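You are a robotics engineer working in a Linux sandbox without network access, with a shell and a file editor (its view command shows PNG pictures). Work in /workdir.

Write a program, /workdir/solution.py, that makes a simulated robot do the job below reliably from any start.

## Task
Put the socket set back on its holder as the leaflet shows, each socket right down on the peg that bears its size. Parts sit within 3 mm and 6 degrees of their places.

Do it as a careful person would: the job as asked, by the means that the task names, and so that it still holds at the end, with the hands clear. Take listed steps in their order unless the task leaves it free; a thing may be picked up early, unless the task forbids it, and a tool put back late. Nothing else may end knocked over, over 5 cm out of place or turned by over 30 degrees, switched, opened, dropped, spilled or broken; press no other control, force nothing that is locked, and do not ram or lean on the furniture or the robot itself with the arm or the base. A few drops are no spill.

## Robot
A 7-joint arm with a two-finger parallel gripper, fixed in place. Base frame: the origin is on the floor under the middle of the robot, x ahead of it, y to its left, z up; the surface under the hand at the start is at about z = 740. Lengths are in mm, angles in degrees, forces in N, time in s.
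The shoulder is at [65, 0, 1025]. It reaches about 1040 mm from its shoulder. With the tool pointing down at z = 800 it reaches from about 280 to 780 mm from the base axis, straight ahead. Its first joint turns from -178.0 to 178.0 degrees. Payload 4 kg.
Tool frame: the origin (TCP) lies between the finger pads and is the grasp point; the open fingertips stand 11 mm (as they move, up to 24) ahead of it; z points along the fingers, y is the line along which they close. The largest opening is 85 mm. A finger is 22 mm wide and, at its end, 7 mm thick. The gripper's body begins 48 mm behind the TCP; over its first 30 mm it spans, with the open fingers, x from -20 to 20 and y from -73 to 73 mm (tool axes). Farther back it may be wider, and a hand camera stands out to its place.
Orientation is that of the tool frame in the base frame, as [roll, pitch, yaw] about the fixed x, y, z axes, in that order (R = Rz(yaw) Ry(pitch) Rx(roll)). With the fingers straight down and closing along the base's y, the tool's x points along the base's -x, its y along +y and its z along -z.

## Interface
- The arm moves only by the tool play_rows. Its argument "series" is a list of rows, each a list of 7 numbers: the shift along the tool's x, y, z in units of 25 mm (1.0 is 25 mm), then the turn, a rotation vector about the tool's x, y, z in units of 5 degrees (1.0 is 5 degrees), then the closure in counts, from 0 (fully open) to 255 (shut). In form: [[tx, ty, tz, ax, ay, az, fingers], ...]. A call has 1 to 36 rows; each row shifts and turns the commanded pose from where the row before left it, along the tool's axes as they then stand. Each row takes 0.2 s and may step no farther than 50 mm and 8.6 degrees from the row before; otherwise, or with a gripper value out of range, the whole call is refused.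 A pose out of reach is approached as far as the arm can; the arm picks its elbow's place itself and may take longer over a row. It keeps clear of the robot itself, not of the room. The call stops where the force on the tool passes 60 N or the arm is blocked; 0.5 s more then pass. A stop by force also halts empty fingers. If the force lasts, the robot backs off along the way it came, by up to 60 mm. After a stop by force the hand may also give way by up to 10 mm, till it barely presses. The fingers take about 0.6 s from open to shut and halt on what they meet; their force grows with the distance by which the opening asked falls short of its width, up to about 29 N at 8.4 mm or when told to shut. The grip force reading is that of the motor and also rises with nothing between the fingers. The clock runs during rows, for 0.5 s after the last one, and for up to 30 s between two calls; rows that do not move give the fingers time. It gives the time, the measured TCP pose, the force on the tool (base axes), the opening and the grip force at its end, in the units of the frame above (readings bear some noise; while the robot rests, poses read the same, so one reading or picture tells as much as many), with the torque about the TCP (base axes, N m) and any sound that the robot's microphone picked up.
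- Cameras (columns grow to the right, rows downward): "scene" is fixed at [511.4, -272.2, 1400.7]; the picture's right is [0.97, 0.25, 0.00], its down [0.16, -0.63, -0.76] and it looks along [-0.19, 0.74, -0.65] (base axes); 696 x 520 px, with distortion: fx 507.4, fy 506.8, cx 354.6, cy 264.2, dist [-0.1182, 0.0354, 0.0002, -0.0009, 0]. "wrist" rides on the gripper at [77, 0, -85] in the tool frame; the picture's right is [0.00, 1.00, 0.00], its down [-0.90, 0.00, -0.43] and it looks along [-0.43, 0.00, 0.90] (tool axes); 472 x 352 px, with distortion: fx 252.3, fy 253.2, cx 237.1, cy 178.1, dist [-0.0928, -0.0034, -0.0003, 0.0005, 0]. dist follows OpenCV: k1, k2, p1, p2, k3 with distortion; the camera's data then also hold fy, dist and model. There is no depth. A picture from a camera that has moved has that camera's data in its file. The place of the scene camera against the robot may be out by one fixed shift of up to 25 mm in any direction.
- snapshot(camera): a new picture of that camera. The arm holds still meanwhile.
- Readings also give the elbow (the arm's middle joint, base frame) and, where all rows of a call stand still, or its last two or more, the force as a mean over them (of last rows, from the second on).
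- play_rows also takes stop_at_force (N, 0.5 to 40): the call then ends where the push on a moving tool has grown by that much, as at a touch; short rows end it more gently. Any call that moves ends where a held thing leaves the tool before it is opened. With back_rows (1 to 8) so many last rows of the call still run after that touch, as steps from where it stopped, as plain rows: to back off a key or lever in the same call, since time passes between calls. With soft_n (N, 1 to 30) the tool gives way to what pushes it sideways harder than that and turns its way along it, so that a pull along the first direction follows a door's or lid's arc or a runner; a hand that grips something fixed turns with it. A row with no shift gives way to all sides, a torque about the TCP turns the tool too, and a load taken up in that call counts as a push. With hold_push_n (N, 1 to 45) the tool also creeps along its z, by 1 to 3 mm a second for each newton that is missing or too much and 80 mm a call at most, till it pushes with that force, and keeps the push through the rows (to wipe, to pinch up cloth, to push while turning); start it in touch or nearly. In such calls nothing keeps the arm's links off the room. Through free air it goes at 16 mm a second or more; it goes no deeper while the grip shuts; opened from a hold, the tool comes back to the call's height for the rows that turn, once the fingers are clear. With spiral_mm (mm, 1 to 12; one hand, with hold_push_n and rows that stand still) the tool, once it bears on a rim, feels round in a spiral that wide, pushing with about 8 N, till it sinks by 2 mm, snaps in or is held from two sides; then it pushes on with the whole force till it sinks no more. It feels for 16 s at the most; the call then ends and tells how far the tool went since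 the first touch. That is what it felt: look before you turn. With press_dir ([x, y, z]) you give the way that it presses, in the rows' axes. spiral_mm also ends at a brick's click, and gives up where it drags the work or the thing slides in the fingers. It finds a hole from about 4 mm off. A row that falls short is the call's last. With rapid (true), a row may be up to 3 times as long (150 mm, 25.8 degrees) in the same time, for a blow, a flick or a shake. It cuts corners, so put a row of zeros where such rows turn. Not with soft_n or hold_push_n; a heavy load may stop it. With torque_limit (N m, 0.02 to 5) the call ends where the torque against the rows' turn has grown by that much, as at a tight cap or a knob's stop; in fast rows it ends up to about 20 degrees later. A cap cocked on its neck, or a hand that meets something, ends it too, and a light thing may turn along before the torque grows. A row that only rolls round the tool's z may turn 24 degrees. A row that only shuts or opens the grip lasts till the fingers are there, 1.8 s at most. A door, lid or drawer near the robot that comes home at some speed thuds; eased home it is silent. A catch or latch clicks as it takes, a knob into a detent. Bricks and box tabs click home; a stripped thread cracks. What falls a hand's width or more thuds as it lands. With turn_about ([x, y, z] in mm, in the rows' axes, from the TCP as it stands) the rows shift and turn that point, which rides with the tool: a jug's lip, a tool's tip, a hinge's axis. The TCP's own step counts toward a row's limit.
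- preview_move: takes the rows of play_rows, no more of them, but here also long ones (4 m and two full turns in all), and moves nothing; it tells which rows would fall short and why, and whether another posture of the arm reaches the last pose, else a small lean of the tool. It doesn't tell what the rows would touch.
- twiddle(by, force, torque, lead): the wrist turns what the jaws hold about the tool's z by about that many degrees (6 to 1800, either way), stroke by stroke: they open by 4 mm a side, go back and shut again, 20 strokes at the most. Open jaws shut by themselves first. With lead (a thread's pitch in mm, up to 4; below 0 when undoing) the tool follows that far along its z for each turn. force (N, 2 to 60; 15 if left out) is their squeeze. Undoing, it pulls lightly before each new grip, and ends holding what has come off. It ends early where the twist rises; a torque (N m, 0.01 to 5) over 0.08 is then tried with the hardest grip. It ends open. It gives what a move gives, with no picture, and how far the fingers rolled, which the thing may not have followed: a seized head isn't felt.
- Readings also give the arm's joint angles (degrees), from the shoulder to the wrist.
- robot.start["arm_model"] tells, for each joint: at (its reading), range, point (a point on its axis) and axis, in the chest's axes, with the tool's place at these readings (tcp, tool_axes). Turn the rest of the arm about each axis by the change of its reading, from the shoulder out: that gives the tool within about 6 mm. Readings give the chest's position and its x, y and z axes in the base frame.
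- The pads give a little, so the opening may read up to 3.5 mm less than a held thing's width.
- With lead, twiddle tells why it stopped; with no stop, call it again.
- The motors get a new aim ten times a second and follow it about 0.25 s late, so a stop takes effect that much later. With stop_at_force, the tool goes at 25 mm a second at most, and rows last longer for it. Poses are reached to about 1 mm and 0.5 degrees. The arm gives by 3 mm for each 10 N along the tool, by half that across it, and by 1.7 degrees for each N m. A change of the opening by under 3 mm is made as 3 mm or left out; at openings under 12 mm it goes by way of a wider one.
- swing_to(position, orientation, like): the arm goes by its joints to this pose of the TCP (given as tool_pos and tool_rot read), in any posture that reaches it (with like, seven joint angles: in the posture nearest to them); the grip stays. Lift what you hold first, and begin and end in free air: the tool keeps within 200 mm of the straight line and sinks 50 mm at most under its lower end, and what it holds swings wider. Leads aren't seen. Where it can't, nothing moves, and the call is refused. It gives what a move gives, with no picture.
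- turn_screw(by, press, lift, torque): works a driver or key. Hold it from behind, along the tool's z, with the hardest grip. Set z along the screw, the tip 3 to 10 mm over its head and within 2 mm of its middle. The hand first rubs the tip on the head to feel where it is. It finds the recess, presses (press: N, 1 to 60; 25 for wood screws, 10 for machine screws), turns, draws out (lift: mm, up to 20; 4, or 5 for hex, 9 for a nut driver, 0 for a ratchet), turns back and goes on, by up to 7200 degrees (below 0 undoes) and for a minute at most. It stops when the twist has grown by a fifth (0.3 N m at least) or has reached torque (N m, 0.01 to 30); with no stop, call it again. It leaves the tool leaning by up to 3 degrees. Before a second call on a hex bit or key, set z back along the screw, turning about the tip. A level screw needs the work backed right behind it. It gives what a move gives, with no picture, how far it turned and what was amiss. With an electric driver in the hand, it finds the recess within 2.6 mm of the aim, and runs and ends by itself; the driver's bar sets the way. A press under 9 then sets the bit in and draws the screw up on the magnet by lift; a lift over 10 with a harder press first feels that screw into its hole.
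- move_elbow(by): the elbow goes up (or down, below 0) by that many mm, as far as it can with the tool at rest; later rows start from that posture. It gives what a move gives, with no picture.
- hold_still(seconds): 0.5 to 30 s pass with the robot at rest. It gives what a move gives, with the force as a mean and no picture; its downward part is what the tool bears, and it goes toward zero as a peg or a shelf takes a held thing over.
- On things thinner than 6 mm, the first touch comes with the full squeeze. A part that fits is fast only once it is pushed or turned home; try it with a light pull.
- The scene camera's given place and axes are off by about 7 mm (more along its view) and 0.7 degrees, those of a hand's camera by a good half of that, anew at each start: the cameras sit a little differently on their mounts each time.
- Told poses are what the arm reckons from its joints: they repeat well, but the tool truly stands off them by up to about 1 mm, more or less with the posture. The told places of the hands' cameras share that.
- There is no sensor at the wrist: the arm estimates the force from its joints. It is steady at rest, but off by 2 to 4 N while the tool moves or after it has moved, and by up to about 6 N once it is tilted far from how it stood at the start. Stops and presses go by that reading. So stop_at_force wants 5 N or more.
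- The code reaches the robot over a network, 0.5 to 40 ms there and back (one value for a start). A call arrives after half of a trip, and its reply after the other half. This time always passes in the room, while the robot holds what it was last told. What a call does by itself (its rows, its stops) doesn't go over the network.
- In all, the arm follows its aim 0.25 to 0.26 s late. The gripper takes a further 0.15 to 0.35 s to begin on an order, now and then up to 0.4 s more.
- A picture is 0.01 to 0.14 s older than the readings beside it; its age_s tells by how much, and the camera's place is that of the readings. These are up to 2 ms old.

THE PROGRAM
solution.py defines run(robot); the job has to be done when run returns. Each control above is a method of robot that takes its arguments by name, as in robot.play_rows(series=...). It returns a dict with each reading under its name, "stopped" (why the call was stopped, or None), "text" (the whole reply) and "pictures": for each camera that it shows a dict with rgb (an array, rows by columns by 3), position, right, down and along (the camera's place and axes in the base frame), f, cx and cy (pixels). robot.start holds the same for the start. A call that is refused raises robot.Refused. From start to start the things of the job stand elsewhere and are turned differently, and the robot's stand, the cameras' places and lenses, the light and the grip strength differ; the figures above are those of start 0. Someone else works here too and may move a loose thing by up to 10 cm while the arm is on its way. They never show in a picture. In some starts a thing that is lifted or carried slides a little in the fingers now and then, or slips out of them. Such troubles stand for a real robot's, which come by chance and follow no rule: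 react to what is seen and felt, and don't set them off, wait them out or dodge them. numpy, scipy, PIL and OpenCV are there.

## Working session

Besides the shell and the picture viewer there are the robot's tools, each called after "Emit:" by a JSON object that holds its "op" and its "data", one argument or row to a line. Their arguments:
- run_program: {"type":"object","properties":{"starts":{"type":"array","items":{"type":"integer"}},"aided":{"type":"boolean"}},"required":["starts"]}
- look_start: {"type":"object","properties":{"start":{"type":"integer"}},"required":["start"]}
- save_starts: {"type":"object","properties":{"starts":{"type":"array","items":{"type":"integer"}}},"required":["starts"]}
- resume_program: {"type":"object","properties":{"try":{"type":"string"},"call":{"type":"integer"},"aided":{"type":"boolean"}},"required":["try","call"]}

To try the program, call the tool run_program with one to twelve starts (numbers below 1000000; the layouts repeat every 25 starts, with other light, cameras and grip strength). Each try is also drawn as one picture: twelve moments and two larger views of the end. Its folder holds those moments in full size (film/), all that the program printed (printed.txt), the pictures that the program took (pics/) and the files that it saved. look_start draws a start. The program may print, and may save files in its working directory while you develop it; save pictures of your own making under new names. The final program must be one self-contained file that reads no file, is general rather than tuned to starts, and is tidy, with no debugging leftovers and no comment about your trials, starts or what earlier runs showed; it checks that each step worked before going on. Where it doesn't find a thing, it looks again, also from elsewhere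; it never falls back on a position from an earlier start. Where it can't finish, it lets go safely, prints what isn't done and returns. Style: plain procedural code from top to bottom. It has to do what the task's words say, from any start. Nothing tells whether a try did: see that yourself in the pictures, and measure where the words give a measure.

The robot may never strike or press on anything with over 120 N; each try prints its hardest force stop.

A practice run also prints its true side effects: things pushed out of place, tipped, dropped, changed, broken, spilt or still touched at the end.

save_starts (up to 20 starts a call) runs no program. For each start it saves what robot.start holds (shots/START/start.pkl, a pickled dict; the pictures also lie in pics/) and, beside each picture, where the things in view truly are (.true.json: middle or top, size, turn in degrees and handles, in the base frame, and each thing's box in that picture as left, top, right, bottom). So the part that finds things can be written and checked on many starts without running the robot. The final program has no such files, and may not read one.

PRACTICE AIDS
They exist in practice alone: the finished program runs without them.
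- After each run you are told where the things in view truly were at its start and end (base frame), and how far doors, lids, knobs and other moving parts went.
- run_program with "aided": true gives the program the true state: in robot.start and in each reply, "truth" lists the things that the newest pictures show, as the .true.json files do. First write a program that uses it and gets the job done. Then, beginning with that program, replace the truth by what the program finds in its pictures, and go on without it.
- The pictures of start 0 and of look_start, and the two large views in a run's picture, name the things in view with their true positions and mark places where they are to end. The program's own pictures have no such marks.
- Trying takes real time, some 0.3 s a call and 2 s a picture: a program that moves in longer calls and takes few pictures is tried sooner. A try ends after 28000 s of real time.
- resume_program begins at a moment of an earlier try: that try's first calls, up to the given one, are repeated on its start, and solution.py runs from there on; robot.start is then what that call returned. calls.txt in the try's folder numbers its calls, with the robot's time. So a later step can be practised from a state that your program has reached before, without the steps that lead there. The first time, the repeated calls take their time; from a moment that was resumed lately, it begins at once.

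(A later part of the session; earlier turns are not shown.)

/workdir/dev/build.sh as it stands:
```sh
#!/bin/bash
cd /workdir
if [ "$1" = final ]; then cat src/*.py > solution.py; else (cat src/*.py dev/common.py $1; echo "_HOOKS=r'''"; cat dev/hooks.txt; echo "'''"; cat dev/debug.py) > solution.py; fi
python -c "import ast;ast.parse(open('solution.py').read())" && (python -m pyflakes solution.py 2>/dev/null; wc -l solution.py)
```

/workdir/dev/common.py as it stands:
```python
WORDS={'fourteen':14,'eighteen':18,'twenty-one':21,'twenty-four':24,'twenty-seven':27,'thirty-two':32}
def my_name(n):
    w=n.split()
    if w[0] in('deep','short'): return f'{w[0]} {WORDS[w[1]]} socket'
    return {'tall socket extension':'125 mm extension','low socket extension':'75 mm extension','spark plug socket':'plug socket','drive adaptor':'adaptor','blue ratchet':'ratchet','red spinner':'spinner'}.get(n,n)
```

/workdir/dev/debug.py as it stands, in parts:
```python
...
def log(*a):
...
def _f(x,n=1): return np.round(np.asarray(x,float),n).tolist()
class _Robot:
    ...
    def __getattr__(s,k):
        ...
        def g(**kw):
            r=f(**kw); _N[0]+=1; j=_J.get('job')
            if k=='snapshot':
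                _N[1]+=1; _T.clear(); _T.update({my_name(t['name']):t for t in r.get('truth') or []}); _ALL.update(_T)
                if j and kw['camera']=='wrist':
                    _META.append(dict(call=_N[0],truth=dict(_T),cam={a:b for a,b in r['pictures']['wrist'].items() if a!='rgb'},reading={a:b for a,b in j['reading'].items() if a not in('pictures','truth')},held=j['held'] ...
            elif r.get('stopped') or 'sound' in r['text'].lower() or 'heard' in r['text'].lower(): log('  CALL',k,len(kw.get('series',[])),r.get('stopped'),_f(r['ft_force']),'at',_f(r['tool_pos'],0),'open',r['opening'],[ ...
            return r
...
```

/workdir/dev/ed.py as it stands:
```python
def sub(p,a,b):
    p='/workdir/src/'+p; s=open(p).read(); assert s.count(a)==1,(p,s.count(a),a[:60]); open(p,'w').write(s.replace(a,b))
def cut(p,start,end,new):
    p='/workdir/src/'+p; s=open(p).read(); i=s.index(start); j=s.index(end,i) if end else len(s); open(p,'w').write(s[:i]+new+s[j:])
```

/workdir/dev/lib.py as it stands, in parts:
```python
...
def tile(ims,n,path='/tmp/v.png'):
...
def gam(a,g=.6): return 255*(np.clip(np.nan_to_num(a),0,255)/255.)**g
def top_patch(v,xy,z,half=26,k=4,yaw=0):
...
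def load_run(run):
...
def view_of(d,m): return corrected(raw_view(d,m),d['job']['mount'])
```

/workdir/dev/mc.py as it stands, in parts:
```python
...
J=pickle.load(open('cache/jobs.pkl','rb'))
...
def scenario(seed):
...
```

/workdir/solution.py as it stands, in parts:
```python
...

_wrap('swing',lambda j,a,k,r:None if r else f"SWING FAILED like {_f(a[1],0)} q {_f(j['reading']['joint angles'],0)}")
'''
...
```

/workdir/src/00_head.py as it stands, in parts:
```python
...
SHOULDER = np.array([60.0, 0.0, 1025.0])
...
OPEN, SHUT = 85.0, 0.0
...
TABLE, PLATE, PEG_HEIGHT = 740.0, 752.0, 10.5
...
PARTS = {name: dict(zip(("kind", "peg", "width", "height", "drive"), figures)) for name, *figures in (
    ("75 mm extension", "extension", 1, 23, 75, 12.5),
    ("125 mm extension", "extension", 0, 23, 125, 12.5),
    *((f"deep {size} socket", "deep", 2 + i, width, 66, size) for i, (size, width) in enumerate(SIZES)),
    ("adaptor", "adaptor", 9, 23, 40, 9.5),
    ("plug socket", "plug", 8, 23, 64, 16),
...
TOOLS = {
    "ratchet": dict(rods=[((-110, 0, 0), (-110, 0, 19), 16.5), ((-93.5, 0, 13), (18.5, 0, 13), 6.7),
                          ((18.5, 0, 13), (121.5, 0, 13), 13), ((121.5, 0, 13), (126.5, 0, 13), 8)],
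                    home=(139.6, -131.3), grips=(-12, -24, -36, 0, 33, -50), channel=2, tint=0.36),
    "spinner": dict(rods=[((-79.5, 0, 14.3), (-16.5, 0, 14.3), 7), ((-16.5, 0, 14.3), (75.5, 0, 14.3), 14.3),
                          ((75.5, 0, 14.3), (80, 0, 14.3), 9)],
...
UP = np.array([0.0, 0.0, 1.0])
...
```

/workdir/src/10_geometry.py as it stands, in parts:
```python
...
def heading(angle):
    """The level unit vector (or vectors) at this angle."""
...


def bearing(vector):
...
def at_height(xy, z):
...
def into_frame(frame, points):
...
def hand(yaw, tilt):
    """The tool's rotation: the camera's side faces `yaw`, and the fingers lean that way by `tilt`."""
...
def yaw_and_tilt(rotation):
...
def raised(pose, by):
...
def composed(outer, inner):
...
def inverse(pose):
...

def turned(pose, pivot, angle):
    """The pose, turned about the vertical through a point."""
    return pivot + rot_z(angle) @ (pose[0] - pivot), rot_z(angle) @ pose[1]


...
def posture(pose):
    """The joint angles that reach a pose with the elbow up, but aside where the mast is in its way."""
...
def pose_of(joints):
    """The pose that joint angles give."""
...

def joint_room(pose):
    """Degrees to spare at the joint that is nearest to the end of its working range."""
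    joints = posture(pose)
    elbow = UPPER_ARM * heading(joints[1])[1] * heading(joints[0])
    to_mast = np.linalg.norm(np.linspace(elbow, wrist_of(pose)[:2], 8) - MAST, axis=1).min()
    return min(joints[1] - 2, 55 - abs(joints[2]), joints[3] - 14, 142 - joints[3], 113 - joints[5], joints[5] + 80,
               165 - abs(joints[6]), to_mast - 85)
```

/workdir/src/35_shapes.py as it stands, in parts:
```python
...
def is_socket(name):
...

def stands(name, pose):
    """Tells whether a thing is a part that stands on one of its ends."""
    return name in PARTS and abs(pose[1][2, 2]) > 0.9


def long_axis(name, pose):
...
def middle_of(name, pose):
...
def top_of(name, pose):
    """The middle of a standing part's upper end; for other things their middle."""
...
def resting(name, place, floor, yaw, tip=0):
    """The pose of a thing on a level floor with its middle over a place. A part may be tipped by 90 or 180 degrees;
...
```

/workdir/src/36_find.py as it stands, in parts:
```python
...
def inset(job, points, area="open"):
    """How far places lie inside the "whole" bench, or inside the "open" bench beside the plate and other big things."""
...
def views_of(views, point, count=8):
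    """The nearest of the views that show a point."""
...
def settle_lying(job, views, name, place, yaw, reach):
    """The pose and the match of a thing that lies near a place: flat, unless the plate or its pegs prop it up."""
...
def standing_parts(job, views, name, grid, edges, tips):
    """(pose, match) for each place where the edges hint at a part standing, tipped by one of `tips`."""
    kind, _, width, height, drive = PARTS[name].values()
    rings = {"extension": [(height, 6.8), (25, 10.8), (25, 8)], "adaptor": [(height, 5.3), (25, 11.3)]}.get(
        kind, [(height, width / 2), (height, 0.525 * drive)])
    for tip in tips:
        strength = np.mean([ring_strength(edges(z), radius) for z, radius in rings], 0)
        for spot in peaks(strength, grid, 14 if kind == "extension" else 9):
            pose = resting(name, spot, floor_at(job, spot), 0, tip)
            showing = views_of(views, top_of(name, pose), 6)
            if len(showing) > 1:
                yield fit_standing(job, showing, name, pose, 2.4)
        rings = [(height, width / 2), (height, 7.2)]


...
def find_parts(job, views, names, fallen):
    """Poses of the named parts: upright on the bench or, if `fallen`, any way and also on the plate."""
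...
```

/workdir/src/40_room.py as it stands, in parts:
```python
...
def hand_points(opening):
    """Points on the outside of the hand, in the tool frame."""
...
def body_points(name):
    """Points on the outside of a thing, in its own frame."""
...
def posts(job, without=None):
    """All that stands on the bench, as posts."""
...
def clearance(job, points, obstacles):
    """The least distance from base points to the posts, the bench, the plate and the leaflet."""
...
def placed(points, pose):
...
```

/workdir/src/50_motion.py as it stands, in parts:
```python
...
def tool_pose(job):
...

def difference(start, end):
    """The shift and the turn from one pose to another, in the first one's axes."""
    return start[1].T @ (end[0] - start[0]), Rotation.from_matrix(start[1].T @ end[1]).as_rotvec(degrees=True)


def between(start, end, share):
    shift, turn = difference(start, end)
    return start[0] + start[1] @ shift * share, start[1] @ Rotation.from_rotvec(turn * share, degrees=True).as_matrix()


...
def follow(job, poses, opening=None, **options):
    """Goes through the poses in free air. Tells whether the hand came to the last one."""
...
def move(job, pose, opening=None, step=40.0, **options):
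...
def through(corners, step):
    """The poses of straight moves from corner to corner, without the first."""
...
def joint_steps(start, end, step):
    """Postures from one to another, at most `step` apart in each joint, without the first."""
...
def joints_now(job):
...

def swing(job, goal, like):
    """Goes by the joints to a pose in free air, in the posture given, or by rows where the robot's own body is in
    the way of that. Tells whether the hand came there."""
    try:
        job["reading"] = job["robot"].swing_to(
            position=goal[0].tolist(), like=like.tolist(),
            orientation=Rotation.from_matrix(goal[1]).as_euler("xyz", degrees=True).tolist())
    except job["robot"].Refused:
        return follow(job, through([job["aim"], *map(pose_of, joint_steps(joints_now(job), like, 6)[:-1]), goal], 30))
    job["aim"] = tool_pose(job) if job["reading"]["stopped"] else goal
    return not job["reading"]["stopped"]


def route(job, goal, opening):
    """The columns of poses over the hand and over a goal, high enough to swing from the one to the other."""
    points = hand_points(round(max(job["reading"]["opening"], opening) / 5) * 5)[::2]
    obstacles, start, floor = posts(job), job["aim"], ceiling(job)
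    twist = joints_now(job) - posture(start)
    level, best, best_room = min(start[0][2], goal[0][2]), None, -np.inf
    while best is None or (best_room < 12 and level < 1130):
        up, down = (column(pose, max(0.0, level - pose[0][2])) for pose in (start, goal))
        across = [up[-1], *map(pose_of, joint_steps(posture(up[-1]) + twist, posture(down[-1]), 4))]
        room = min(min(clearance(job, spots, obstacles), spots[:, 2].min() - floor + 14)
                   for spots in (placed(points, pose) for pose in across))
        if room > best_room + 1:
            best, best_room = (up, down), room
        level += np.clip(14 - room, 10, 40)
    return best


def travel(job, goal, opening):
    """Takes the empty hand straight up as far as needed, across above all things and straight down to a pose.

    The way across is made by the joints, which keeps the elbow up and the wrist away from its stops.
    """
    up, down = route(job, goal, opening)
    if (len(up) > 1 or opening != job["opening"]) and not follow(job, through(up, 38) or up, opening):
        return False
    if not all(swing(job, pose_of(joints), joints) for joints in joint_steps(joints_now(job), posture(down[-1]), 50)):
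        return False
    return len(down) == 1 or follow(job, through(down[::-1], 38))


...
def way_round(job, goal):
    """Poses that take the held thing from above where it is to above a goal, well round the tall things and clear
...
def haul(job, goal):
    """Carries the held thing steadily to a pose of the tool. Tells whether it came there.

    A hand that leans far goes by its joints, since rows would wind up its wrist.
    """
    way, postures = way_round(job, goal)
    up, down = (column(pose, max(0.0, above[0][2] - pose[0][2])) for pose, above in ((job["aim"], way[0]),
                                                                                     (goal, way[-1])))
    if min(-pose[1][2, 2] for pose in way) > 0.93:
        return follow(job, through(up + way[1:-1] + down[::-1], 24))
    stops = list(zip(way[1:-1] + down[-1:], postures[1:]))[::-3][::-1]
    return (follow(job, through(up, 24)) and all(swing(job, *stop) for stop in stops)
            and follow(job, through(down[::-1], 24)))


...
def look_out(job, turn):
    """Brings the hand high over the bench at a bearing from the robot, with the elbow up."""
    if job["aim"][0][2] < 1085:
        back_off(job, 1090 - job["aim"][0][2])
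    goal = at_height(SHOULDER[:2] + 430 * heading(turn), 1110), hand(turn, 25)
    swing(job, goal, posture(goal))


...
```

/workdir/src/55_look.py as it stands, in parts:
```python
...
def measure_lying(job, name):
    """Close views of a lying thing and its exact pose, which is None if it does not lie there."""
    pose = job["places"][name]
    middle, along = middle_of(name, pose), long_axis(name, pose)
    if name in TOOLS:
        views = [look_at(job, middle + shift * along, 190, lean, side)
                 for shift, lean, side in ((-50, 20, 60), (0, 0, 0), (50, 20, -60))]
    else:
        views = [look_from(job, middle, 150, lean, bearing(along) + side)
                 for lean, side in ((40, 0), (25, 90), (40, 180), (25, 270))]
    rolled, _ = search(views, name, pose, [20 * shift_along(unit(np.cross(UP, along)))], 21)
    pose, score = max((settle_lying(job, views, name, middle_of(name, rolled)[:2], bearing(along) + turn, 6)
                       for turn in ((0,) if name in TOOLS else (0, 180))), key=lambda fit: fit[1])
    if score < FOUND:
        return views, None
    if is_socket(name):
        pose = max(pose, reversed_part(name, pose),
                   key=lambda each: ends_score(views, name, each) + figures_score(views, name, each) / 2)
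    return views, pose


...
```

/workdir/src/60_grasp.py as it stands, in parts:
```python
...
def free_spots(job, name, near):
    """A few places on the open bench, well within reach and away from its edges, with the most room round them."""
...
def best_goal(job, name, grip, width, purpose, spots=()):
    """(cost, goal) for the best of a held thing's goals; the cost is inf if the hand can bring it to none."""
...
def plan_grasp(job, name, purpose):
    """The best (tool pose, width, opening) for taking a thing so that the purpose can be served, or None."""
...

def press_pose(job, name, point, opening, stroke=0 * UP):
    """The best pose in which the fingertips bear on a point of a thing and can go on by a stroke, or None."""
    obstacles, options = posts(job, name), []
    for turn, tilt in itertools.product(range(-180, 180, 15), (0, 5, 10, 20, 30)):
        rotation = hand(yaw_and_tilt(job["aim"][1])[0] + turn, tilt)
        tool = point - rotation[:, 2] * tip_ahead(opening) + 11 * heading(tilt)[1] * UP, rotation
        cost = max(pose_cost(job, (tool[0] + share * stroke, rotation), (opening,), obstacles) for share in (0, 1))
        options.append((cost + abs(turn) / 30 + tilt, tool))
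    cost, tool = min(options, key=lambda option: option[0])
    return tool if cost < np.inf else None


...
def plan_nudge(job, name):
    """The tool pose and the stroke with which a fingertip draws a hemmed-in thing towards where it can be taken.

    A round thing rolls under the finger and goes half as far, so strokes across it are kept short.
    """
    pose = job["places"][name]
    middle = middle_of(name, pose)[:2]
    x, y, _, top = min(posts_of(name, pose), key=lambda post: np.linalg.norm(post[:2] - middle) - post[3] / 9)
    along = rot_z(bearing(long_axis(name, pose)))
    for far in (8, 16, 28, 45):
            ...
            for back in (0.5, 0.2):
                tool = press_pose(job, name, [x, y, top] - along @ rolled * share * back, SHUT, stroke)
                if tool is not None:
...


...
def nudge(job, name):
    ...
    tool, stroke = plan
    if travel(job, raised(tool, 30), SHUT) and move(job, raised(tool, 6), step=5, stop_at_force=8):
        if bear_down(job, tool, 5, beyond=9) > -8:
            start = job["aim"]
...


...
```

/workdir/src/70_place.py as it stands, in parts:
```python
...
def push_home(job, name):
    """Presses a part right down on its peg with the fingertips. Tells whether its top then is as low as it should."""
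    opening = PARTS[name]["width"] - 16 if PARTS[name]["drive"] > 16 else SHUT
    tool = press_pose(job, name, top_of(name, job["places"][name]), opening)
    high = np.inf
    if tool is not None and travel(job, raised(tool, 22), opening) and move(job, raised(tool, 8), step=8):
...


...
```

```bash
cd /workdir && cat > /tmp/a.py <<'E'
exec(open('dev/lib.py').read())
d=load_run('025_start1'); m=[m for m in d['meta'] if m['call']<=929][-1]
job=dict(d['job'],places=dict(m['places']),done=set()); n='deep 14 socket'
tool=[t for t in job['tried'] if abs(yaw_and_tilt(t[1])[1]-62)<1][0]
pose=job['places'].pop(n); job.update(held=n,grip=composed(inverse(tool),pose),width=22.6,aim=tool,reading={'joint angles':[59,56,0,127,-55,-63,-3.]})
spots=free_spots(job,n,pose[0]); c,g=best_goal(job,n,job['grip'],22.6,'lie',spots)
T=raised(composed(g,inverse(job['grip'])),30); way,post=way_round(job,T)
def near(pose,joints): return least_squares(lambda q: np.r_[*difference(pose_of(q), pose), (q - joints) / 20], joints).x
for w,q in zip(way,post): print(w[0].round(),np.round(yaw_and_tilt(w[1])),q.round(),pose_of(q)[0].round(),near(w,q).round())
E
python /tmp/a.py
```

```text
[505. 299. 856.] [ 2. 62.] [ 59.  56.   0. 127. -55. -63.  -3.] [502. 298. 798.] [ 60.  47.   1. 128. -59. -59.   5.]
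[492. 317. 857.] [ 3. 57.] [ 58.  56.   0. 125. -53. -58.  -3.] [502. 310. 779.] [ 60.  43.   1. 127. -62. -52.   9.]
[482. 335. 857.] [ 4. 53.] [ 57.  56.   0. 123. -51. -53.  -3.] [500. 323. 762.] [ 61.  40.   1. 125. -65. -45.  13.]
[471. 353. 857.] [ 5. 49.] [ 56.  56.   0. 121. -49. -47.  -3.] [497. 335. 746.] [ 61.  38.   1. 123. -68. -39.  17.]
[461. 370. 857.] [ 6. 45.] [ 54.  56.   0. 120. -47. -42.  -3.] [494. 347. 733.] [ 61.  37.   1. 121. -73. -34.  23.]
[450. 386. 857.] [ 7. 42.] [ 53.  56.   0. 118. -45. -37.  -2.] [490. 358. 721.] [ 60.  36.  -1. 118. -79. -30.  30.]
[440. 400. 850.] [ 8. 38.] [ 52.  55.   0. 116. -43. -32.  -2.] [486. 368. 711.] [ 58.  35.  -4. 117. -83. -27.  35.]
[431. 413. 850.] [ 9. 35.] [ 51.  55.   0. 114. -41. -27.  -2.] [481. 378. 703.] [ 86.  41.  39. 114. -42.   4. -13.]
[421. 424. 850.] [10. 31.] [ 50.  55.   0. 112. -39. -21.  -2.] [476. 385. 696.] [ 84.  39.  37. 112. -36.   8. -17.]
[413. 433. 850.] [11. 28.] [ 49.  55.   0. 110. -37. -16.  -2.] [471. 392. 691.] [ 81.  38.  33. 110. -32.  12. -19.]
[405. 439. 850.] [12. 25.] [ 48.  55.   0. 109. -35. -11.  -2.] [466. 396. 687.] [ 77.  37.  29. 108. -28.  16. -21.]
[398. 444. 849.] [14. 21.] [ 47.  55.   0. 107. -33.  -6.  -2.] [461. 399. 685.] [ 73.  36.  25. 106. -25.  19. -22.]
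[392. 446. 849.] [15. 18.] [ 45.  55.   0. 105. -31.  -1.  -2.] [457. 400. 683.] [ 69.  36.  20. 104. -23.  22. -22.]
[387. 445. 848.] [16. 15.] [ 44.  55.   0. 103. -29.   5.  -2.] [452. 399. 683.] [ 65.  36.  16. 102. -21.  26. -21.]
[383. 442. 847.] [17. 12.] [ 43.  55.   0. 101. -26.  10.  -1.] [448. 396. 684.] [ 61.  36.  13. 101. -20.  30. -20.]
[380. 437. 845.] [18.  9.] [ 42.  55.   0.  99. -24.  15.  -1.] [445. 392. 686.] [ 58.  36.  10.  99. -19.  33. -18.]
[378. 429. 844.] [20.  6.] [ 41.  54.   0.  97. -22.  20.  -1.] [442. 385. 690.] [ 54.  37.   7.  97. -18.  37. -17.]
[378. 418. 843.] [21.  3.] [ 40.  54.   0.  96. -20.  25.  -1.] [439. 376. 694.] [ 51.  37.   5.  96. -17.  41. -15.]
[379. 406. 841.] [22. -0.] [ 39.  54.   0.  94. -18.  31.  -1.] [437. 365. 699.] [ 49.  38.   3.  94. -16.  45. -13.]
[381. 391. 839.] [23. -3.] [ 37.  54.   0.  92. -16.  36.  -1.] [436. 352. 705.] [ 46.  39.   2.  92. -14.  49. -12.]
[385. 373. 837.] [24. -6.] [ 36.  54.   0.  90. -14.  41.  -1.] [435. 338. 713.] [ 44.  40.   1.  91. -13.  53. -10.]
[389. 354. 835.] [25. -9.] [ 35.  54.   0.  88. -12.  46.  -1.] [435. 323. 721.] [ 41.  41.   0.  89. -12.  57.  -8.]
[395. 333. 833.] [ 26. -12.] [ 34.  54.   0.  86. -10.  52.  -1.] [435. 305. 731.] [ 39.  43.  -0.  87. -10.  61.  -7.]
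[402. 310. 831.] [ 26. -15.] [33. 54.  0. 84. -8. 57. -0.] [435. 287. 742.] [37. 44. -0. 85. -8. 65. -5.]
[410. 286. 829.] [ 27. -18.] [32. 54.  0. 83. -6. 62. -0.] [436. 268. 754.] [35. 46. -0. 83. -7. 69. -4.]
[419. 260. 826.] [ 28. -22.] [31. 54.  0. 81. -4. 67. -0.] [437. 248. 768.] [33. 47. -0. 81. -5. 73. -2.]
[429. 233. 823.] [ 28. -25.] [30. 54.  0. 79. -2. 72. -0.] [439. 227. 782.] [31. 49. -0. 79. -2. 76. -1.]
[440. 206. 820.] [ 28. -28.] [28. 53.  0. 77.  0. 78.  0.] [440. 206. 799.] [28. 52.  0. 77. -0. 80.  0.]
```

```bash
cd /workdir && cat dev/mc.py dev/mc2.py
```

```text
exec(open('dev/lib.py').read())
J=pickle.load(open('cache/jobs.pkl','rb'))
def penetrates(job,n,pose,obs,floor):
    me=np.array(posts_of(n,pose)); 
    # footprint: sample the section as small discs
    pts=[];
    for a,b,r in rods(n):
        A,B=placed(a,pose),placed(b,pose); side=unit(np.cross(UP,B-A))
        for s in np.linspace(0,1,2+int(np.linalg.norm(B-A)/4)):
            for t in (-1,-.5,0,.5,1): pts.append(np.r_[(A+s*(B-A)+t*r*side)[:2],(A+s*(B-A))[2]-r*np.sqrt(1-t*t)])
    pts=np.array(pts); d=np.hypot(pts[:,:1]-obs[:,0],pts[:,1:2]-obs[:,1])-obs[:,2]
    if ((d<0)&(pts[:,2:]<obs[:,3]-.5)).any(): return True
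    if floor==TABLE and (on_plate(job,pts)&(pts[:,2]<PLATE)).any(): return True
    u,v=into_frame(job['leaflet'][0],pts).T
    return ((v>-2)&(abs(u)<210)).any()
def drop(job,n,rng):
    obs=posts(job,n); obs[:16,2]=7.0
    a,b=job['places'][n][0][:2],home(job,n)[0][:2]
    for _ in range(200):
        p=a+(b-a)*np.clip(rng.uniform(-.15,1.15),0,1)+rng.normal(0,25,2); yaw=rng.uniform(0,360); tip=90*(n in PARTS)
        mk=lambda p,yaw: (resting(n,p,float(floor_at(job,p)),yaw,tip),float(floor_at(job,p)))
        bad=lambda p,yaw: penetrates(job,n,mk(p,yaw)[0],obs,mk(p,yaw)[1])
        if bad(p,yaw): continue
        if n in PARTS:
            d=heading(yaw+90); far=rng.exponential(70); hit=False
            for _ in range(int(far/2)):
                q=p+2*d
                if floor_at(job,p)==PLATE and floor_at(job,q)==TABLE: q=q+d*(PARTS[n]['width']/2+25)
                if bad(q,yaw) or (floor_at(job,p)==TABLE and floor_at(job,q)==PLATE): hit=True; break
                p=q
            if hit and rng.random()<.6:
                for _ in range(40):
                    q=p+d*rng.uniform(0,1.2)+heading(yaw)*rng.normal(0,.3); y=yaw+rng.normal(0,3)
                    if not bad(q,y) and floor_at(job,q)==floor_at(job,p): p,yaw=q,y
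        if inset(job,p[None],'whole')[0]>5: return mk(p,yaw)[0]
def chain(job,n):
    out=[]
    for k in range(5):
        for purpose in purposes(n,job['places'][n]):
            p=plan_grasp(job,n,purpose)
            if p: break
        else: return out+['NONE']
        job['tried'].append(p[0]); grip=composed(inverse(p[0]),job['places'][n]); job['held']=n
        c,g=best_goal(job,n,grip,p[1],purpose,free_spots(job,n,job['places'][n][0])); T=composed(g,inverse(grip)); job['held']=None
        out.append(f"{purpose} {yaw_and_tilt(p[0][1])[1]:.0f}>{yaw_and_tilt(T[1])[1]:.0f} w{p[1]}"); job['places'][n]=g
        if purpose=='home': return out
    return out+['LOOP']
def scenario(seed):
    rng=np.random.default_rng(seed); s=list(J)[rng.integers(len(J))]; k=rng.integers(17); n=ORDER[k]
    job=dict(J[s],held=None,tried=[],places=dict(J[s]['places']),done=set(ORDER[:k]))
    for o in ORDER[:k]: job['places'][o]=home(job,o)
    job['places'][n]=drop(job,n,rng)
    return s,n,job
if __name__=='__main__':
  seeds=range(int(sys.argv[1]),int(sys.argv[2])) if len(sys.argv)==3 else map(int,sys.argv[1].split(','))
  for seed in seeds:
    s,n,job=scenario(seed); p=job['places'][n]
    if p is None: continue
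    t=time.time(); m=middle_of(n,p); d=f"{seed} L{s} {n} uv {into_frame(job['holder'],m).round()} z{m[2]:.0f} yaw {wrap(bearing(long_axis(n,p))-job['holder'][2]):.0f} r{np.linalg.norm(m[:2]-SHOULDER[:2]):.0f} b{outwards(m):.0f}"
    print(d,chain(job,n),f'{time.time()-t:.0f}s',flush=True)
import sys; A=sys.argv[:]; sys.argv=sys.argv[:1]
exec(open('dev/mc.py').read().split("if __name__")[0])
def any_grasp(job,n):
    for tilt in (0,10,-10,20,-20,28,-28,35,-35,42,55,62):
        g=grasps(job,n,tilt,'lie')
        if g: return tilt,g[0]
def draw(job,n,half=75,k=2):
    m=into_frame(job['holder'],middle_of(n,job['places'][n])); im=np.full((2*half*k,2*half*k,3),230,np.uint8)
    P=lambda p:(int((p[0]-m[0]+half)*k),int((half-(p[1]-m[1]))*k))
    cv2.rectangle(im,P((PLATE_U[0],PLATE_V[0])),P((PLATE_U[1],PLATE_V[1])),(150,180,220),-1)
    f=job['leaflet'][0]; cv2.line(im,*[P(into_frame(job['holder'],from_frame(f,[s*210,0]))) for s in (-1,1)],(200,0,200),2)
    for x,y,r,t in sorted(posts(job,n).tolist(),key=lambda r:r[3]): c=int(np.clip(255-(t-755)*3,0,255)); cv2.circle(im,P(into_frame(job['holder'],np.array([x,y]))),int(r*k),(c,c,0) if t<770 else (c,c,c),-1)
    pose=job['places'][n]
    for a,b,r in rods(n):
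        A_,B=placed(a,pose),placed(b,pose); s=unit(np.cross(UP,B-A_))*r
        cv2.fillConvexPoly(im,np.array([P(into_frame(job['holder'],q)) for q in (A_+s,B+s,B-s,A_-s)]),(220,40,40))
    return im
if __name__=='__main__':
  seeds=range(int(A[1]),int(A[2])) if len(A)==3 else map(int,A[1].split(','))
  for seed in seeds:
    s,n,job=scenario(seed); p=job['places'][n]
    if p is None: continue
    g=any_grasp(job,n); m=middle_of(n,p)
    print(seed,'OK' if g else 'NONE',n,into_frame(job['holder'],m).round(),f"z{m[2]:.0f} r{np.linalg.norm(m[:2]-SHOULDER[:2]):.0f} b{outwards(m):.0f}",g and (g[0],round(g[1][0]),g[1][2]),flush=True)
```

```bash
cd /workdir && python - <<'E'
exec(open('dev/ed.py').read())
sub('10_geometry.py','''def joint_room(pose):''','''def posture_near(pose, joints):
    """A posture that comes close to a pose while the links stay rolled much as they are in the one given."""
    return least_squares(lambda q: np.r_[*difference(pose_of(q), pose), (q - joints) * [0, 0, 2, 0, 1, 0, 1]], joints).x


def joint_room(pose):''')
cut('50_motion.py','def difference(','def between(','')
sub('10_geometry.py','''def turned(pose, pivot''','''def difference(start, end):
    """The shift and the turn from one pose to another, in the first one's axes."""
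    return start[1].T @ (end[0] - start[0]), Rotation.from_matrix(start[1].T @ end[1]).as_rotvec(degrees=True)


def turned(pose, pivot''')
sub('50_motion.py','''    stops = list(zip(way[1:-1] + down[-1:], postures[1:]))[::-3][::-1]
    return (follow(job, through(up, 24)) and all(swing(job, *stop) for stop in stops)
            and follow(job, through(down[::-1], 24)))''','''    stops = [*map(posture_near, way[2:-2:2], postures[2:-2:2]), posture(down[-1])]
    return (follow(job, through(up, 24)) and all(swing(job, stop) for stop in stops)
            and follow(job, through(down[::-1], 24)))''')
cut('50_motion.py','def swing(','def route(','''def swing(job, joints):
    """Goes by the joints to a posture in free air, or by rows where that is refused. Tells whether it came there."""
    goal = pose_of(joints)
    try:
        job["reading"] = job["robot"].swing_to(
            position=goal[0].tolist(), like=joints.tolist(),
            orientation=Rotation.from_matrix(goal[1]).as_euler("xyz", degrees=True).tolist())
    except job["robot"].Refused:
        return follow(job, through([job["aim"], *map(pose_of, joint_steps(joints_now(job), joints, 6))], 30))
    job["aim"] = tool_pose(job) if job["reading"]["stopped"] else goal
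    return not job["reading"]["stopped"]


''')
sub('50_motion.py','swing(job, pose_of(joints), joints) for','swing(job, joints) for')
sub('50_motion.py','''    goal = at_height(SHOULDER[:2] + 430 * heading(turn), 1110), hand(turn, 25)
    swing(job, goal, posture(goal))''','''    swing(job, posture((at_height(SHOULDER[:2] + 430 * heading(turn), 1110), hand(turn, 25))))''')
E
cat > dev/mc3.py <<'E'
import sys; A=sys.argv[:]; sys.argv=sys.argv[:1]
exec(open('dev/mc.py').read().split("if __name__")[0])
def simulate(job,n,purpose):
    p=plan_grasp(job,n,purpose)
    if not p: return None
    pose=job['places'].pop(n); job['tried'].append(p[0]); grip=composed(inverse(p[0]),pose)
    job.update(held=n,grip=grip,width=p[1],aim=p[0],reading={'joint angles':posture(p[0])})
    c,g=best_goal(job,n,grip,p[1],purpose,free_spots(job,n,pose[0])); T=raised(composed(g,inverse(grip)),30)
    track=[]
    def f(job,poses,*a,**k):
        if poses: job['aim']=poses[-1]; job['reading']={'joint angles':posture(poses[-1])}
        return True
    def s(job,q):
        track.extend(joint_steps(joints_now(job),q,2)); job['reading']={'joint angles':q}; job['aim']=pose_of(q); return True
    globals().update(follow=f,swing=s); t=time.time(); haul(job,T); t=time.time()-t
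    out=f"{purpose} {yaw_and_tilt(p[0][1])[1]:.0f}>{yaw_and_tilt(T[1])[1]:.0f}"
    if track:
        pts=np.concatenate([hand_points(round(p[1]))[::2],placed(body_points(n),grip)]); obs=posts(job)
        gaps=[clearance(job,placed(pts,pose_of(q)),obs) for q in track]; low=[placed(pts,pose_of(q))[:,2].min()-TABLE for q in track]
        Q=np.array(track); out+=f" gap {min(gaps):.0f} low {min(low):.0f}..{max(low):.0f} q2>{Q[:,1].min():.0f} q4 {Q[:,3].min():.0f}..{Q[:,3].max():.0f} tw {abs(Q[:,2]).max():.0f} {t:.1f}s"
    job['held']=None; job['places'][n]=g; return out
for seed in range(int(A[1]),int(A[2])):
    s,n,job=scenario(seed)
    if job['places'][n] is None or n in TOOLS: continue
    out=[]
    if seed%3==0 and is_socket(n):
        job['places'][n]=resting(n,J[s]['places'][n][0][:2],TABLE,0,180); out.append(simulate(job,n,'lie'))
    r=simulate(job,n,'stand')
    if r is None: out.append(simulate(job,n,'lie')); r=simulate(job,n,'stand') if out[-1] else None
    print(seed,n,*out,'|',r,flush=True)
E
(python dev/mc3.py 0 18 > /tmp/m1 2>&1 &) ; python dev/mc3.py 18 36 > /tmp/m2 2>&1; sleep 20; cat /tmp/m1 /tmp/m2
```

```text
Still running in the background as job /tmp/bash_jobs.1000/1766bffb8fac (pid 6962).
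```

```bash
cat /tmp/m1 /tmp/m2; ps aux | grep mc3 | head; uptime
```

```text
0 short 14 socket lie 62>-28 gap 29 low 44..47 q2>70 q4 23..42 tw 0 0.4s | stand -28>62 gap 19 low 45..48 q2>30 q4 110..132 tw 17 1.0s
1 adaptor lie -10>-10 | stand -35>55 gap 24 low 45..48 q2>44 q4 46..119 tw 0 0.3s
2 deep 21 socket | stand 28>-62 gap 11 low 44..54 q2>46 q4 63..97 tw 0 0.3s
3 125 mm extension | stand 28>-64 gap 10 low 47..55 q2>29 q4 85..131 tw 1 0.5s
5 short 24 socket lie 0>0 | stand 55>-35 gap 37 low 45..49 q2>38 q4 93..132 tw 1 0.3s
6 plug socket lie 62>-28 gap 12 low 46..101 q2>42 q4 46..109 tw 1 1.0s | stand -28>62 gap 28 low 45..49 q2>44 q4 49..123 tw 0 0.3s
7 short 14 socket lie 0>-0 | stand -35>55 gap 10 low 45..136 q2>47 q4 48..104 tw 35 1.1s
8 deep 24 socket | stand -35>55 gap 16 low 44..97 q2>39 q4 59..125 tw 1 0.7s
9 short 27 socket lie 62>-28 gap 40 low 45..48 q2>49 q4 63..84 tw 0 0.4s | stand -28>62 gap 40 low 45..49 q2>30 q4 116..123 tw 1 0.3s
11 deep 14 socket | stand -28>62 gap 14 low 45..56 q2>31 q4 97..130 tw 0 0.6s
12 deep 21 socket lie 62>-28 gap 25 low 45..53 q2>47 q4 74..99 tw 0 0.4s | stand -20>70 gap 22 low 45..49 q2>35 q4 80..124 tw 0 0.7s
13 short 27 socket lie 0>-0 | stand -28>62 gap 40 low 45..48 q2>40 q4 69..123 tw 1 0.3s
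14 short 27 socket | stand -28>62 gap 40 low 45..48 q2>38 q4 86..125 tw 0 0.3s
15 short 18 socket lie 55>-35 gap 23 low 45..48 q2>43 q4 41..127 tw 1 0.6s | stand -28>62 gap 40 low 45..48 q2>51 q4 46..108 tw 0 0.3s
16 plug socket | stand -28>62 gap 40 low 45..51 q2>41 q4 81..125 tw 9 0.4s
17 short 27 socket | stand -28>62 gap 40 low 44..49 q2>29 q4 115..129 tw 0 0.2s
18 deep 27 socket lie 62>-28 gap 22 low 45..50 q2>33 q4 47..122 tw 0 0.8s | stand -28>62 gap 31 low 45..51 q2>36 q4 93..124 tw 0 0.3s
19 deep 32 socket | stand -28>62 gap 33 low 45..52 q2>30 q4 112..126 tw 0 0.2s
20 deep 21 socket lie 0>-0 | stand -28>62 gap 15 low 45..54 q2>34 q4 107..125 tw 0 0.5s
21 short 24 socket lie 62>-28 gap 33 low 44..48 q2>59 q4 24..60 tw 16 0.6s | stand -28>62 gap 40 low 45..49 q2>35 q4 99..123 tw 26 0.4s
22 deep 27 socket lie 0>0 | stand -28>62 gap 17 low 47..96 q2>27 q4 117..129 tw 0 0.7s
23 short 18 socket None | None
24 deep 24 socket lie 62>-28 gap 15 low 45..85 q2>52 q4 38..101 tw 17 0.5s | stand 42>-48 gap 14 low 45..54 q2>32 q4 68..137 tw 30 0.4s
25 deep 14 socket lie 10>10 | stand -20>70 gap 40 low 44..49 q2>42 q4 68..119 tw 1 0.3s
26 adaptor lie 0>0 | stand -28>62 gap 32 low 46..49 q2>35 q4 110..119 tw 0 0.3s
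27 short 18 socket lie 62>-28 gap 16 low 45..53 q2>66 q4 39..52 tw 0 0.3s | stand -28>62 gap 40 low 45..48 q2>43 q4 87..109 tw 0 0.3s
28 short 27 socket | stand 62>-28 gap 40 low 45..48 q2>38 q4 91..128 tw 0 0.2s
29 75 mm extension | stand -28>68 gap 16 low 45..72 q2>37 q4 87..118 tw 0 0.3s
30 deep 21 socket lie 62>-28 gap 19 low 45..52 q2>40 q4 56..125 tw 1 0.3s | stand -28>62 gap 15 low 45..70 q2>45 q4 58..115 tw 1 0.4s
31 short 32 socket | stand -28>62 gap 40 low 45..49 q2>37 q4 100..121 tw 37 0.3s
32 deep 14 socket | stand 35>-55 gap 15 low 45..57 q2>37 q4 63..117 tw 0 0.3s
33 deep 32 socket lie 55>-35 gap 40 low 44..52 q2>31 q4 76..136 tw 1 0.3s | stand -28>62 gap 40 low 44..50 q2>36 q4 81..129 tw 1 0.2s
34 75 mm extension lie -10>-4 | stand -28>62 gap 17 low 45..49 q2>28 q4 87..131 tw 0 0.6s
agent     6990  0.0  0.0   4320  2668 ?        S    05:32   0:00 grep mc3
 05:32:24 up  9:13,  0 users,  load average: 1.61, 1.65, 1.04
```

```bash
cd /workdir && pkill -f mc3.py; cat dev/bench_find.py | head -40; cat > /tmp/a.py <<'E'
exec(open('dev/lib.py').read())
d=load_run('025_start1'); n='short 27 socket'
for lo,hi in ((30,96),(97,142),(190,287),(288,371),(372,456)):
    ms=[m for m in d['meta'] if lo<m['call']<=hi]
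    print(lo,hi,len(ms),{str(m['truth'][n]['centre'])+str(m['truth'][n]['yaw']) for m in ms if n in m['truth']})
ms=[m for m in d['meta'] if 30<m['call']<=96]; views=[view_of(d,m) for m in ms]
job=dict(d['job'],places=dict(ms[-1]['places']),done=set()); job['places'].pop(n,None)
P=np.array([366,119,759.]); sh=views_of(views,P,8); print(len(sh),inset(job,P[None]),inset(job,P[None],'whole'))
for yaw in (-50,40): print(settle_lying(job,sh[:6],n,P[:2],yaw,5)[1])
print(find_parts(job,views,[n],True))
tile([gam(top_patch(v,P[:2],759,45,2)) for v in sh],4)
E
rm -f /tmp/v.png; python /tmp/a.py
```

```text
exec(open('dev/lib.py').read())
import os
def scans(run):
    d=load_run(run); M=d['meta']; calls=sorted({int(l[1:l.index('|')]) for l in open(f'runs/{run}/log.txt') if 'FIND' in l or 'take_stock' in l or 'relocate' in l})
    seen=set()
    for c in calls:
        ms=[m for m in M if m['call']<=c][-18:]; T={}
        for m in ms: T.update(m['truth'])
        odd={n:t for n,t in T.items() if n in PARTS and t['tilt']>20 and t['centre'][2]>700}
        key=tuple(sorted((n,tuple(np.round(np.array(t['centre'])/20))) for n,t in odd.items()))
        if not odd or key in seen: continue
        seen.add(key); places={}
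        for n,p in ms[-1]['places'].items():
            if n in TOOLS or (n in T and n not in odd and np.linalg.norm(middle_of(n,p)-T[n]['centre'])<10) or n not in T: places[n]=p
        yield c,dict(d['job'],places=places,done=ms[-1]['done']),[view_of(d,m) for m in ms],T
if __name__=='__main__':
  for run in sys.argv[1:]:
    for c,job,views,T in scans(run):
        names=[n for n in PARTS if n not in job['places']]; t=time.time(); LOGS=[]
        _lp=globals().setdefault('_lp0',lying_parts)
        def lying_parts(job,views,name,*a):
            for p,s in _lp(job,views,name,*a): LOGS.append((name,p,s)); yield p,s
        r=find_parts(job,views,names,True); out=[]
        for n in names:
            tc=np.array(T[n]['centre']) if n in T else np.zeros(3); ok=n in r and np.linalg.norm(middle_of(n,r[n])-tc)<9
            tr=max([s for m,p,s in LOGS if m==n and np.linalg.norm(middle_of(n,p)-tc)<9]+[0]); fa=max([(s,tuple(into_frame(job['holder'],middle_of(n,p)).round().tolist())) for m,p,s in LOGS if m==n and np.linalg.norm(middle_of(n,p)-tc)>20]+[(0,0)])
            out.append(f"   {n:17s} tilt {T[n]['tilt'] if n in T else '?'} z {tc[2]:.0f} {'ok' if ok else 'none' if n not in r else 'WRONG'} true {tr:.2f} false {fa[0]:.2f} {fa[1]}")
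        print(run,c,f'{time.time()-t:.0f}s'); print('\n'.join(out),flush=True)
30 96 25 {'[366.0, 118.0, 759.0]-51.0'}
97 142 18 {'[366.0, 118.0, 759.0]-51.0'}
190 287 27 {'[393.0, 107.0, 759.0]128.0'}
288 371 27 {'[393.0, 107.0, 759.0]128.0'}
372 456 27 {'[393.0, 107.0, 759.0]128.0'}
8 [43.59] [43.59]
0.4066250676717544
0.5845015147026368
{}
```

View /tmp/v.png

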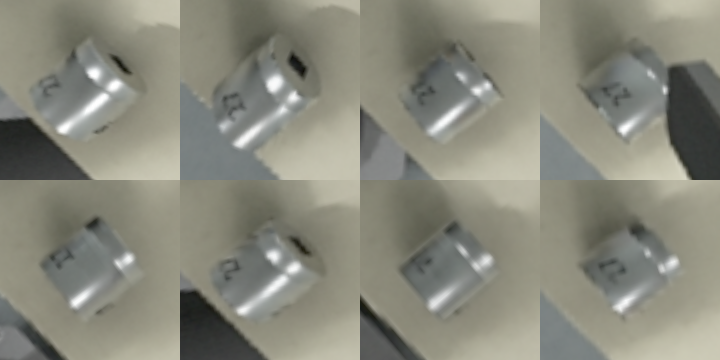

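```bash
cd /workdir && python - <<'E'
exec(open('dev/ed.py').read())
sub('36_find.py','''        if len(showing) > 1:
            yield settle_lying(job, showing, name, np.array(spot), job["holder"][2] + yaw, 5)
''','''        for turn in (0, 90) if is_stubby(name) else (0,):
            if len(showing) > 1:
                yield settle_lying(job, showing, name, np.array(spot), job["holder"][2] + yaw + turn, 5)
''')
sub('35_shapes.py','''def stands(name, pose):''','''def is_stubby(name):
    """Tells whether a thing looks about square from the side."""
    return name in PARTS and PARTS[name]["height"] < 1.5 * PARTS[name]["width"] + 1


def stands(name, pose):''')
sub('55_look.py','''    pose, score = max((settle_lying(job, views, name, middle_of(name, rolled)[:2], bearing(along) + turn, 6)
                       for turn in ((0,) if name in TOOLS else (0, 180))), key=lambda fit: fit[1])
''','''    turns = range(0, 360, 360 if name in TOOLS else 90 if is_stubby(name) else 180)
    pose, score = max((settle_lying(job, views, name, middle_of(name, rolled)[:2], bearing(along) + turn, 6)
                       for turn in turns), key=lambda fit: fit[1])
''')
sub('60_grasp.py','''def press_pose(job, name, point, opening, stroke=0 * UP):
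    """The best pose in which the fingertips bear on a point of a thing and can go on by a stroke, or None."""
    obstacles, options = posts(job, name), []
''','''def press_opening(job, name):
    """The opening at which both fingertips bear on a thing: shut, but spread onto the rim of a wide hexagon."""
    return PARTS[name]["width"] - 16 if stands(name, job["places"][name]) and PARTS[name]["drive"] > 16 else SHUT


def press_pose(job, name, point, stroke=0 * UP):
    """The best pose in which the fingertips bear on a point of a thing and can go on by a stroke, or None."""
    opening, obstacles, options = press_opening(job, name), posts(job, name), []
''')
sub('60_grasp.py','rolled * share * back, SHUT, stroke)','rolled * share * back, stroke)')
sub('60_grasp.py','''    if travel(job, raised(tool, 30), SHUT) and move(job, raised(tool, 6), step=5, stop_at_force=8):
        if bear_down''','''    if travel(job, raised(tool, 30), press_opening(job, name)):
        if move(job, raised(tool, 6), step=5, stop_at_force=8) and bear_down''')
sub('70_place.py','''    opening = PARTS[name]["width"] - 16 if PARTS[name]["drive"] > 16 else SHUT
    tool = press_pose(job, name, top_of(name, job["places"][name]), opening)
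''','''    opening, tool = press_opening(job, name), press_pose(job, name, top_of(name, job["places"][name]))
''')
E
cat > /tmp/a.py <<'E'
exec(open('dev/lib.py').read())
d=load_run('025_start1'); n='short 27 socket'
for lo,hi in ((30,96),(97,142),(215,287),(310,371),(394,456)):
    ms=[m for m in d['meta'] if lo<m['call']<=hi]; views=[view_of(d,m) for m in ms]
    job=dict(d['job'],places=dict(ms[-1]['places']),done=set()); job['places'].pop(n,None)
    r=find_parts(job,views,[n],True); print(lo,[(middle_of(n,p).round(),round(bearing(long_axis(n,p)))) for p in r.values()])
    if r:
        job['places'].update(r); close=[view_of(d,m) for m in d['meta'] if m['call']>hi][:4]
        if lo==30: close=[view_of(d,m) for m in d['meta'] if m['call']>142][:4]
        for turn in (0,90):
            it=iter(close); look_from=lambda *a: next(it); job['places'][n]=turned(r[n],middle_of(n,r[n]),turn)
            v,p=measure_lying(job,n); print('   ',p and (middle_of(n,p).round(),round(bearing(long_axis(n,p)))))
E
python /tmp/a.py
```

```text
30 [(array([366., 119., 759.]), -139)]
    (array([366., 118., 759.]), -138)
    (array([366., 119., 759.]), -140)
97 [(array([366., 119., 759.]), 40)]
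    (array([366., 118., 759.]), -137)
    (array([366., 119., 759.]), -140)
215 [(array([393., 108., 759.]), -140)]
    (array([393., 108., 759.]), -140)
    (array([393., 109., 759.]), -140)
310 [(array([393., 108., 759.]), -141)]
    (array([393., 109., 759.]), -139)
    (array([393., 109., 759.]), -139)
394 [(array([394., 108., 759.]), -141)]
    (array([393., 108., 759.]), -140)
    (array([393., 108., 759.]), -140)
```

```bash
cd /workdir && cat > dev/stress.py <<'E'

import random as _random
_D=dict(armed=False,n={},rng=None,p=0.4)
_haul0,_play0=haul,play
def haul(job,goal):
    if _D['rng'] is None: _D['rng']=_random.Random(int(abs(job['holder'][0])*10)+_SEED)
    name=job['held']; first=_D['n'].get(name,0)==0; _D['n'][name]=_D['n'].get(name,0)+1
    _D['armed']=first and _D['rng'].random()<_D['p']
    r=_haul0(job,goal); _D['armed']=False
    return r
def play(job,poses,**o):
    if not(_D['armed'] and len(poses)>5): return _play0(job,poses,**o)
    _D['armed']=False; k=_D['rng'].randrange(1,len(poses)-2)
    closure=float(np.clip(round((OPEN-job['width']-8)*3),0,255))
    rows=[[*map(float,s/25),*map(float,t/5),255.0 if i<k else closure] for i,(s,t) in enumerate(map(difference,[job['aim']]+poses,poses[:k+3]))]
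    job['robot'].play_rows(series=rows)
    job['reading']=job['robot'].play_rows(series=[[0,0,0,0,0,0,255.0]]); job['aim']=tool_pose(job)
    log('INJECT',job['held'],'at uv',_f(into_frame(job['holder'],job['aim'][0]),0),'z',round(job['aim'][0][2]))
    return False
_SEED=0
E
sed -i 's/            r=f(\*\*kw); _N\[0\]+=1;/            try: r=f(**kw)\n            except s.Refused as e: log("  REFUSED",k,str(e)[:150]); raise\n            _N[0]+=1;/' dev/debug.py && sed -n 8,18p dev/debug.py | cut -c1-120; sed -i 's/like {_f(a\[1\],0)}/like {_f(a[0],0)}/' dev/hooks.txt; dev/build.sh dev/stress.py
```

```text
class _Robot:
    def __init__(s,r): s.r=r; s.start=r.start; s.Refused=r.Refused
    def __getattr__(s,k):
        f=getattr(s.r,k)
        def g(**kw):
            try: r=f(**kw)
            except s.Refused as e: log("  REFUSED",k,str(e)[:150]); raise
            _N[0]+=1; j=_J.get('job')
            if k=='snapshot':
                _N[1]+=1; _T.clear(); _T.update({my_name(t['name']):t for t in r.get('truth') or []}); _ALL.update(_T)
                if j and kw['camera']=='wrist':
1966 solution.py
```

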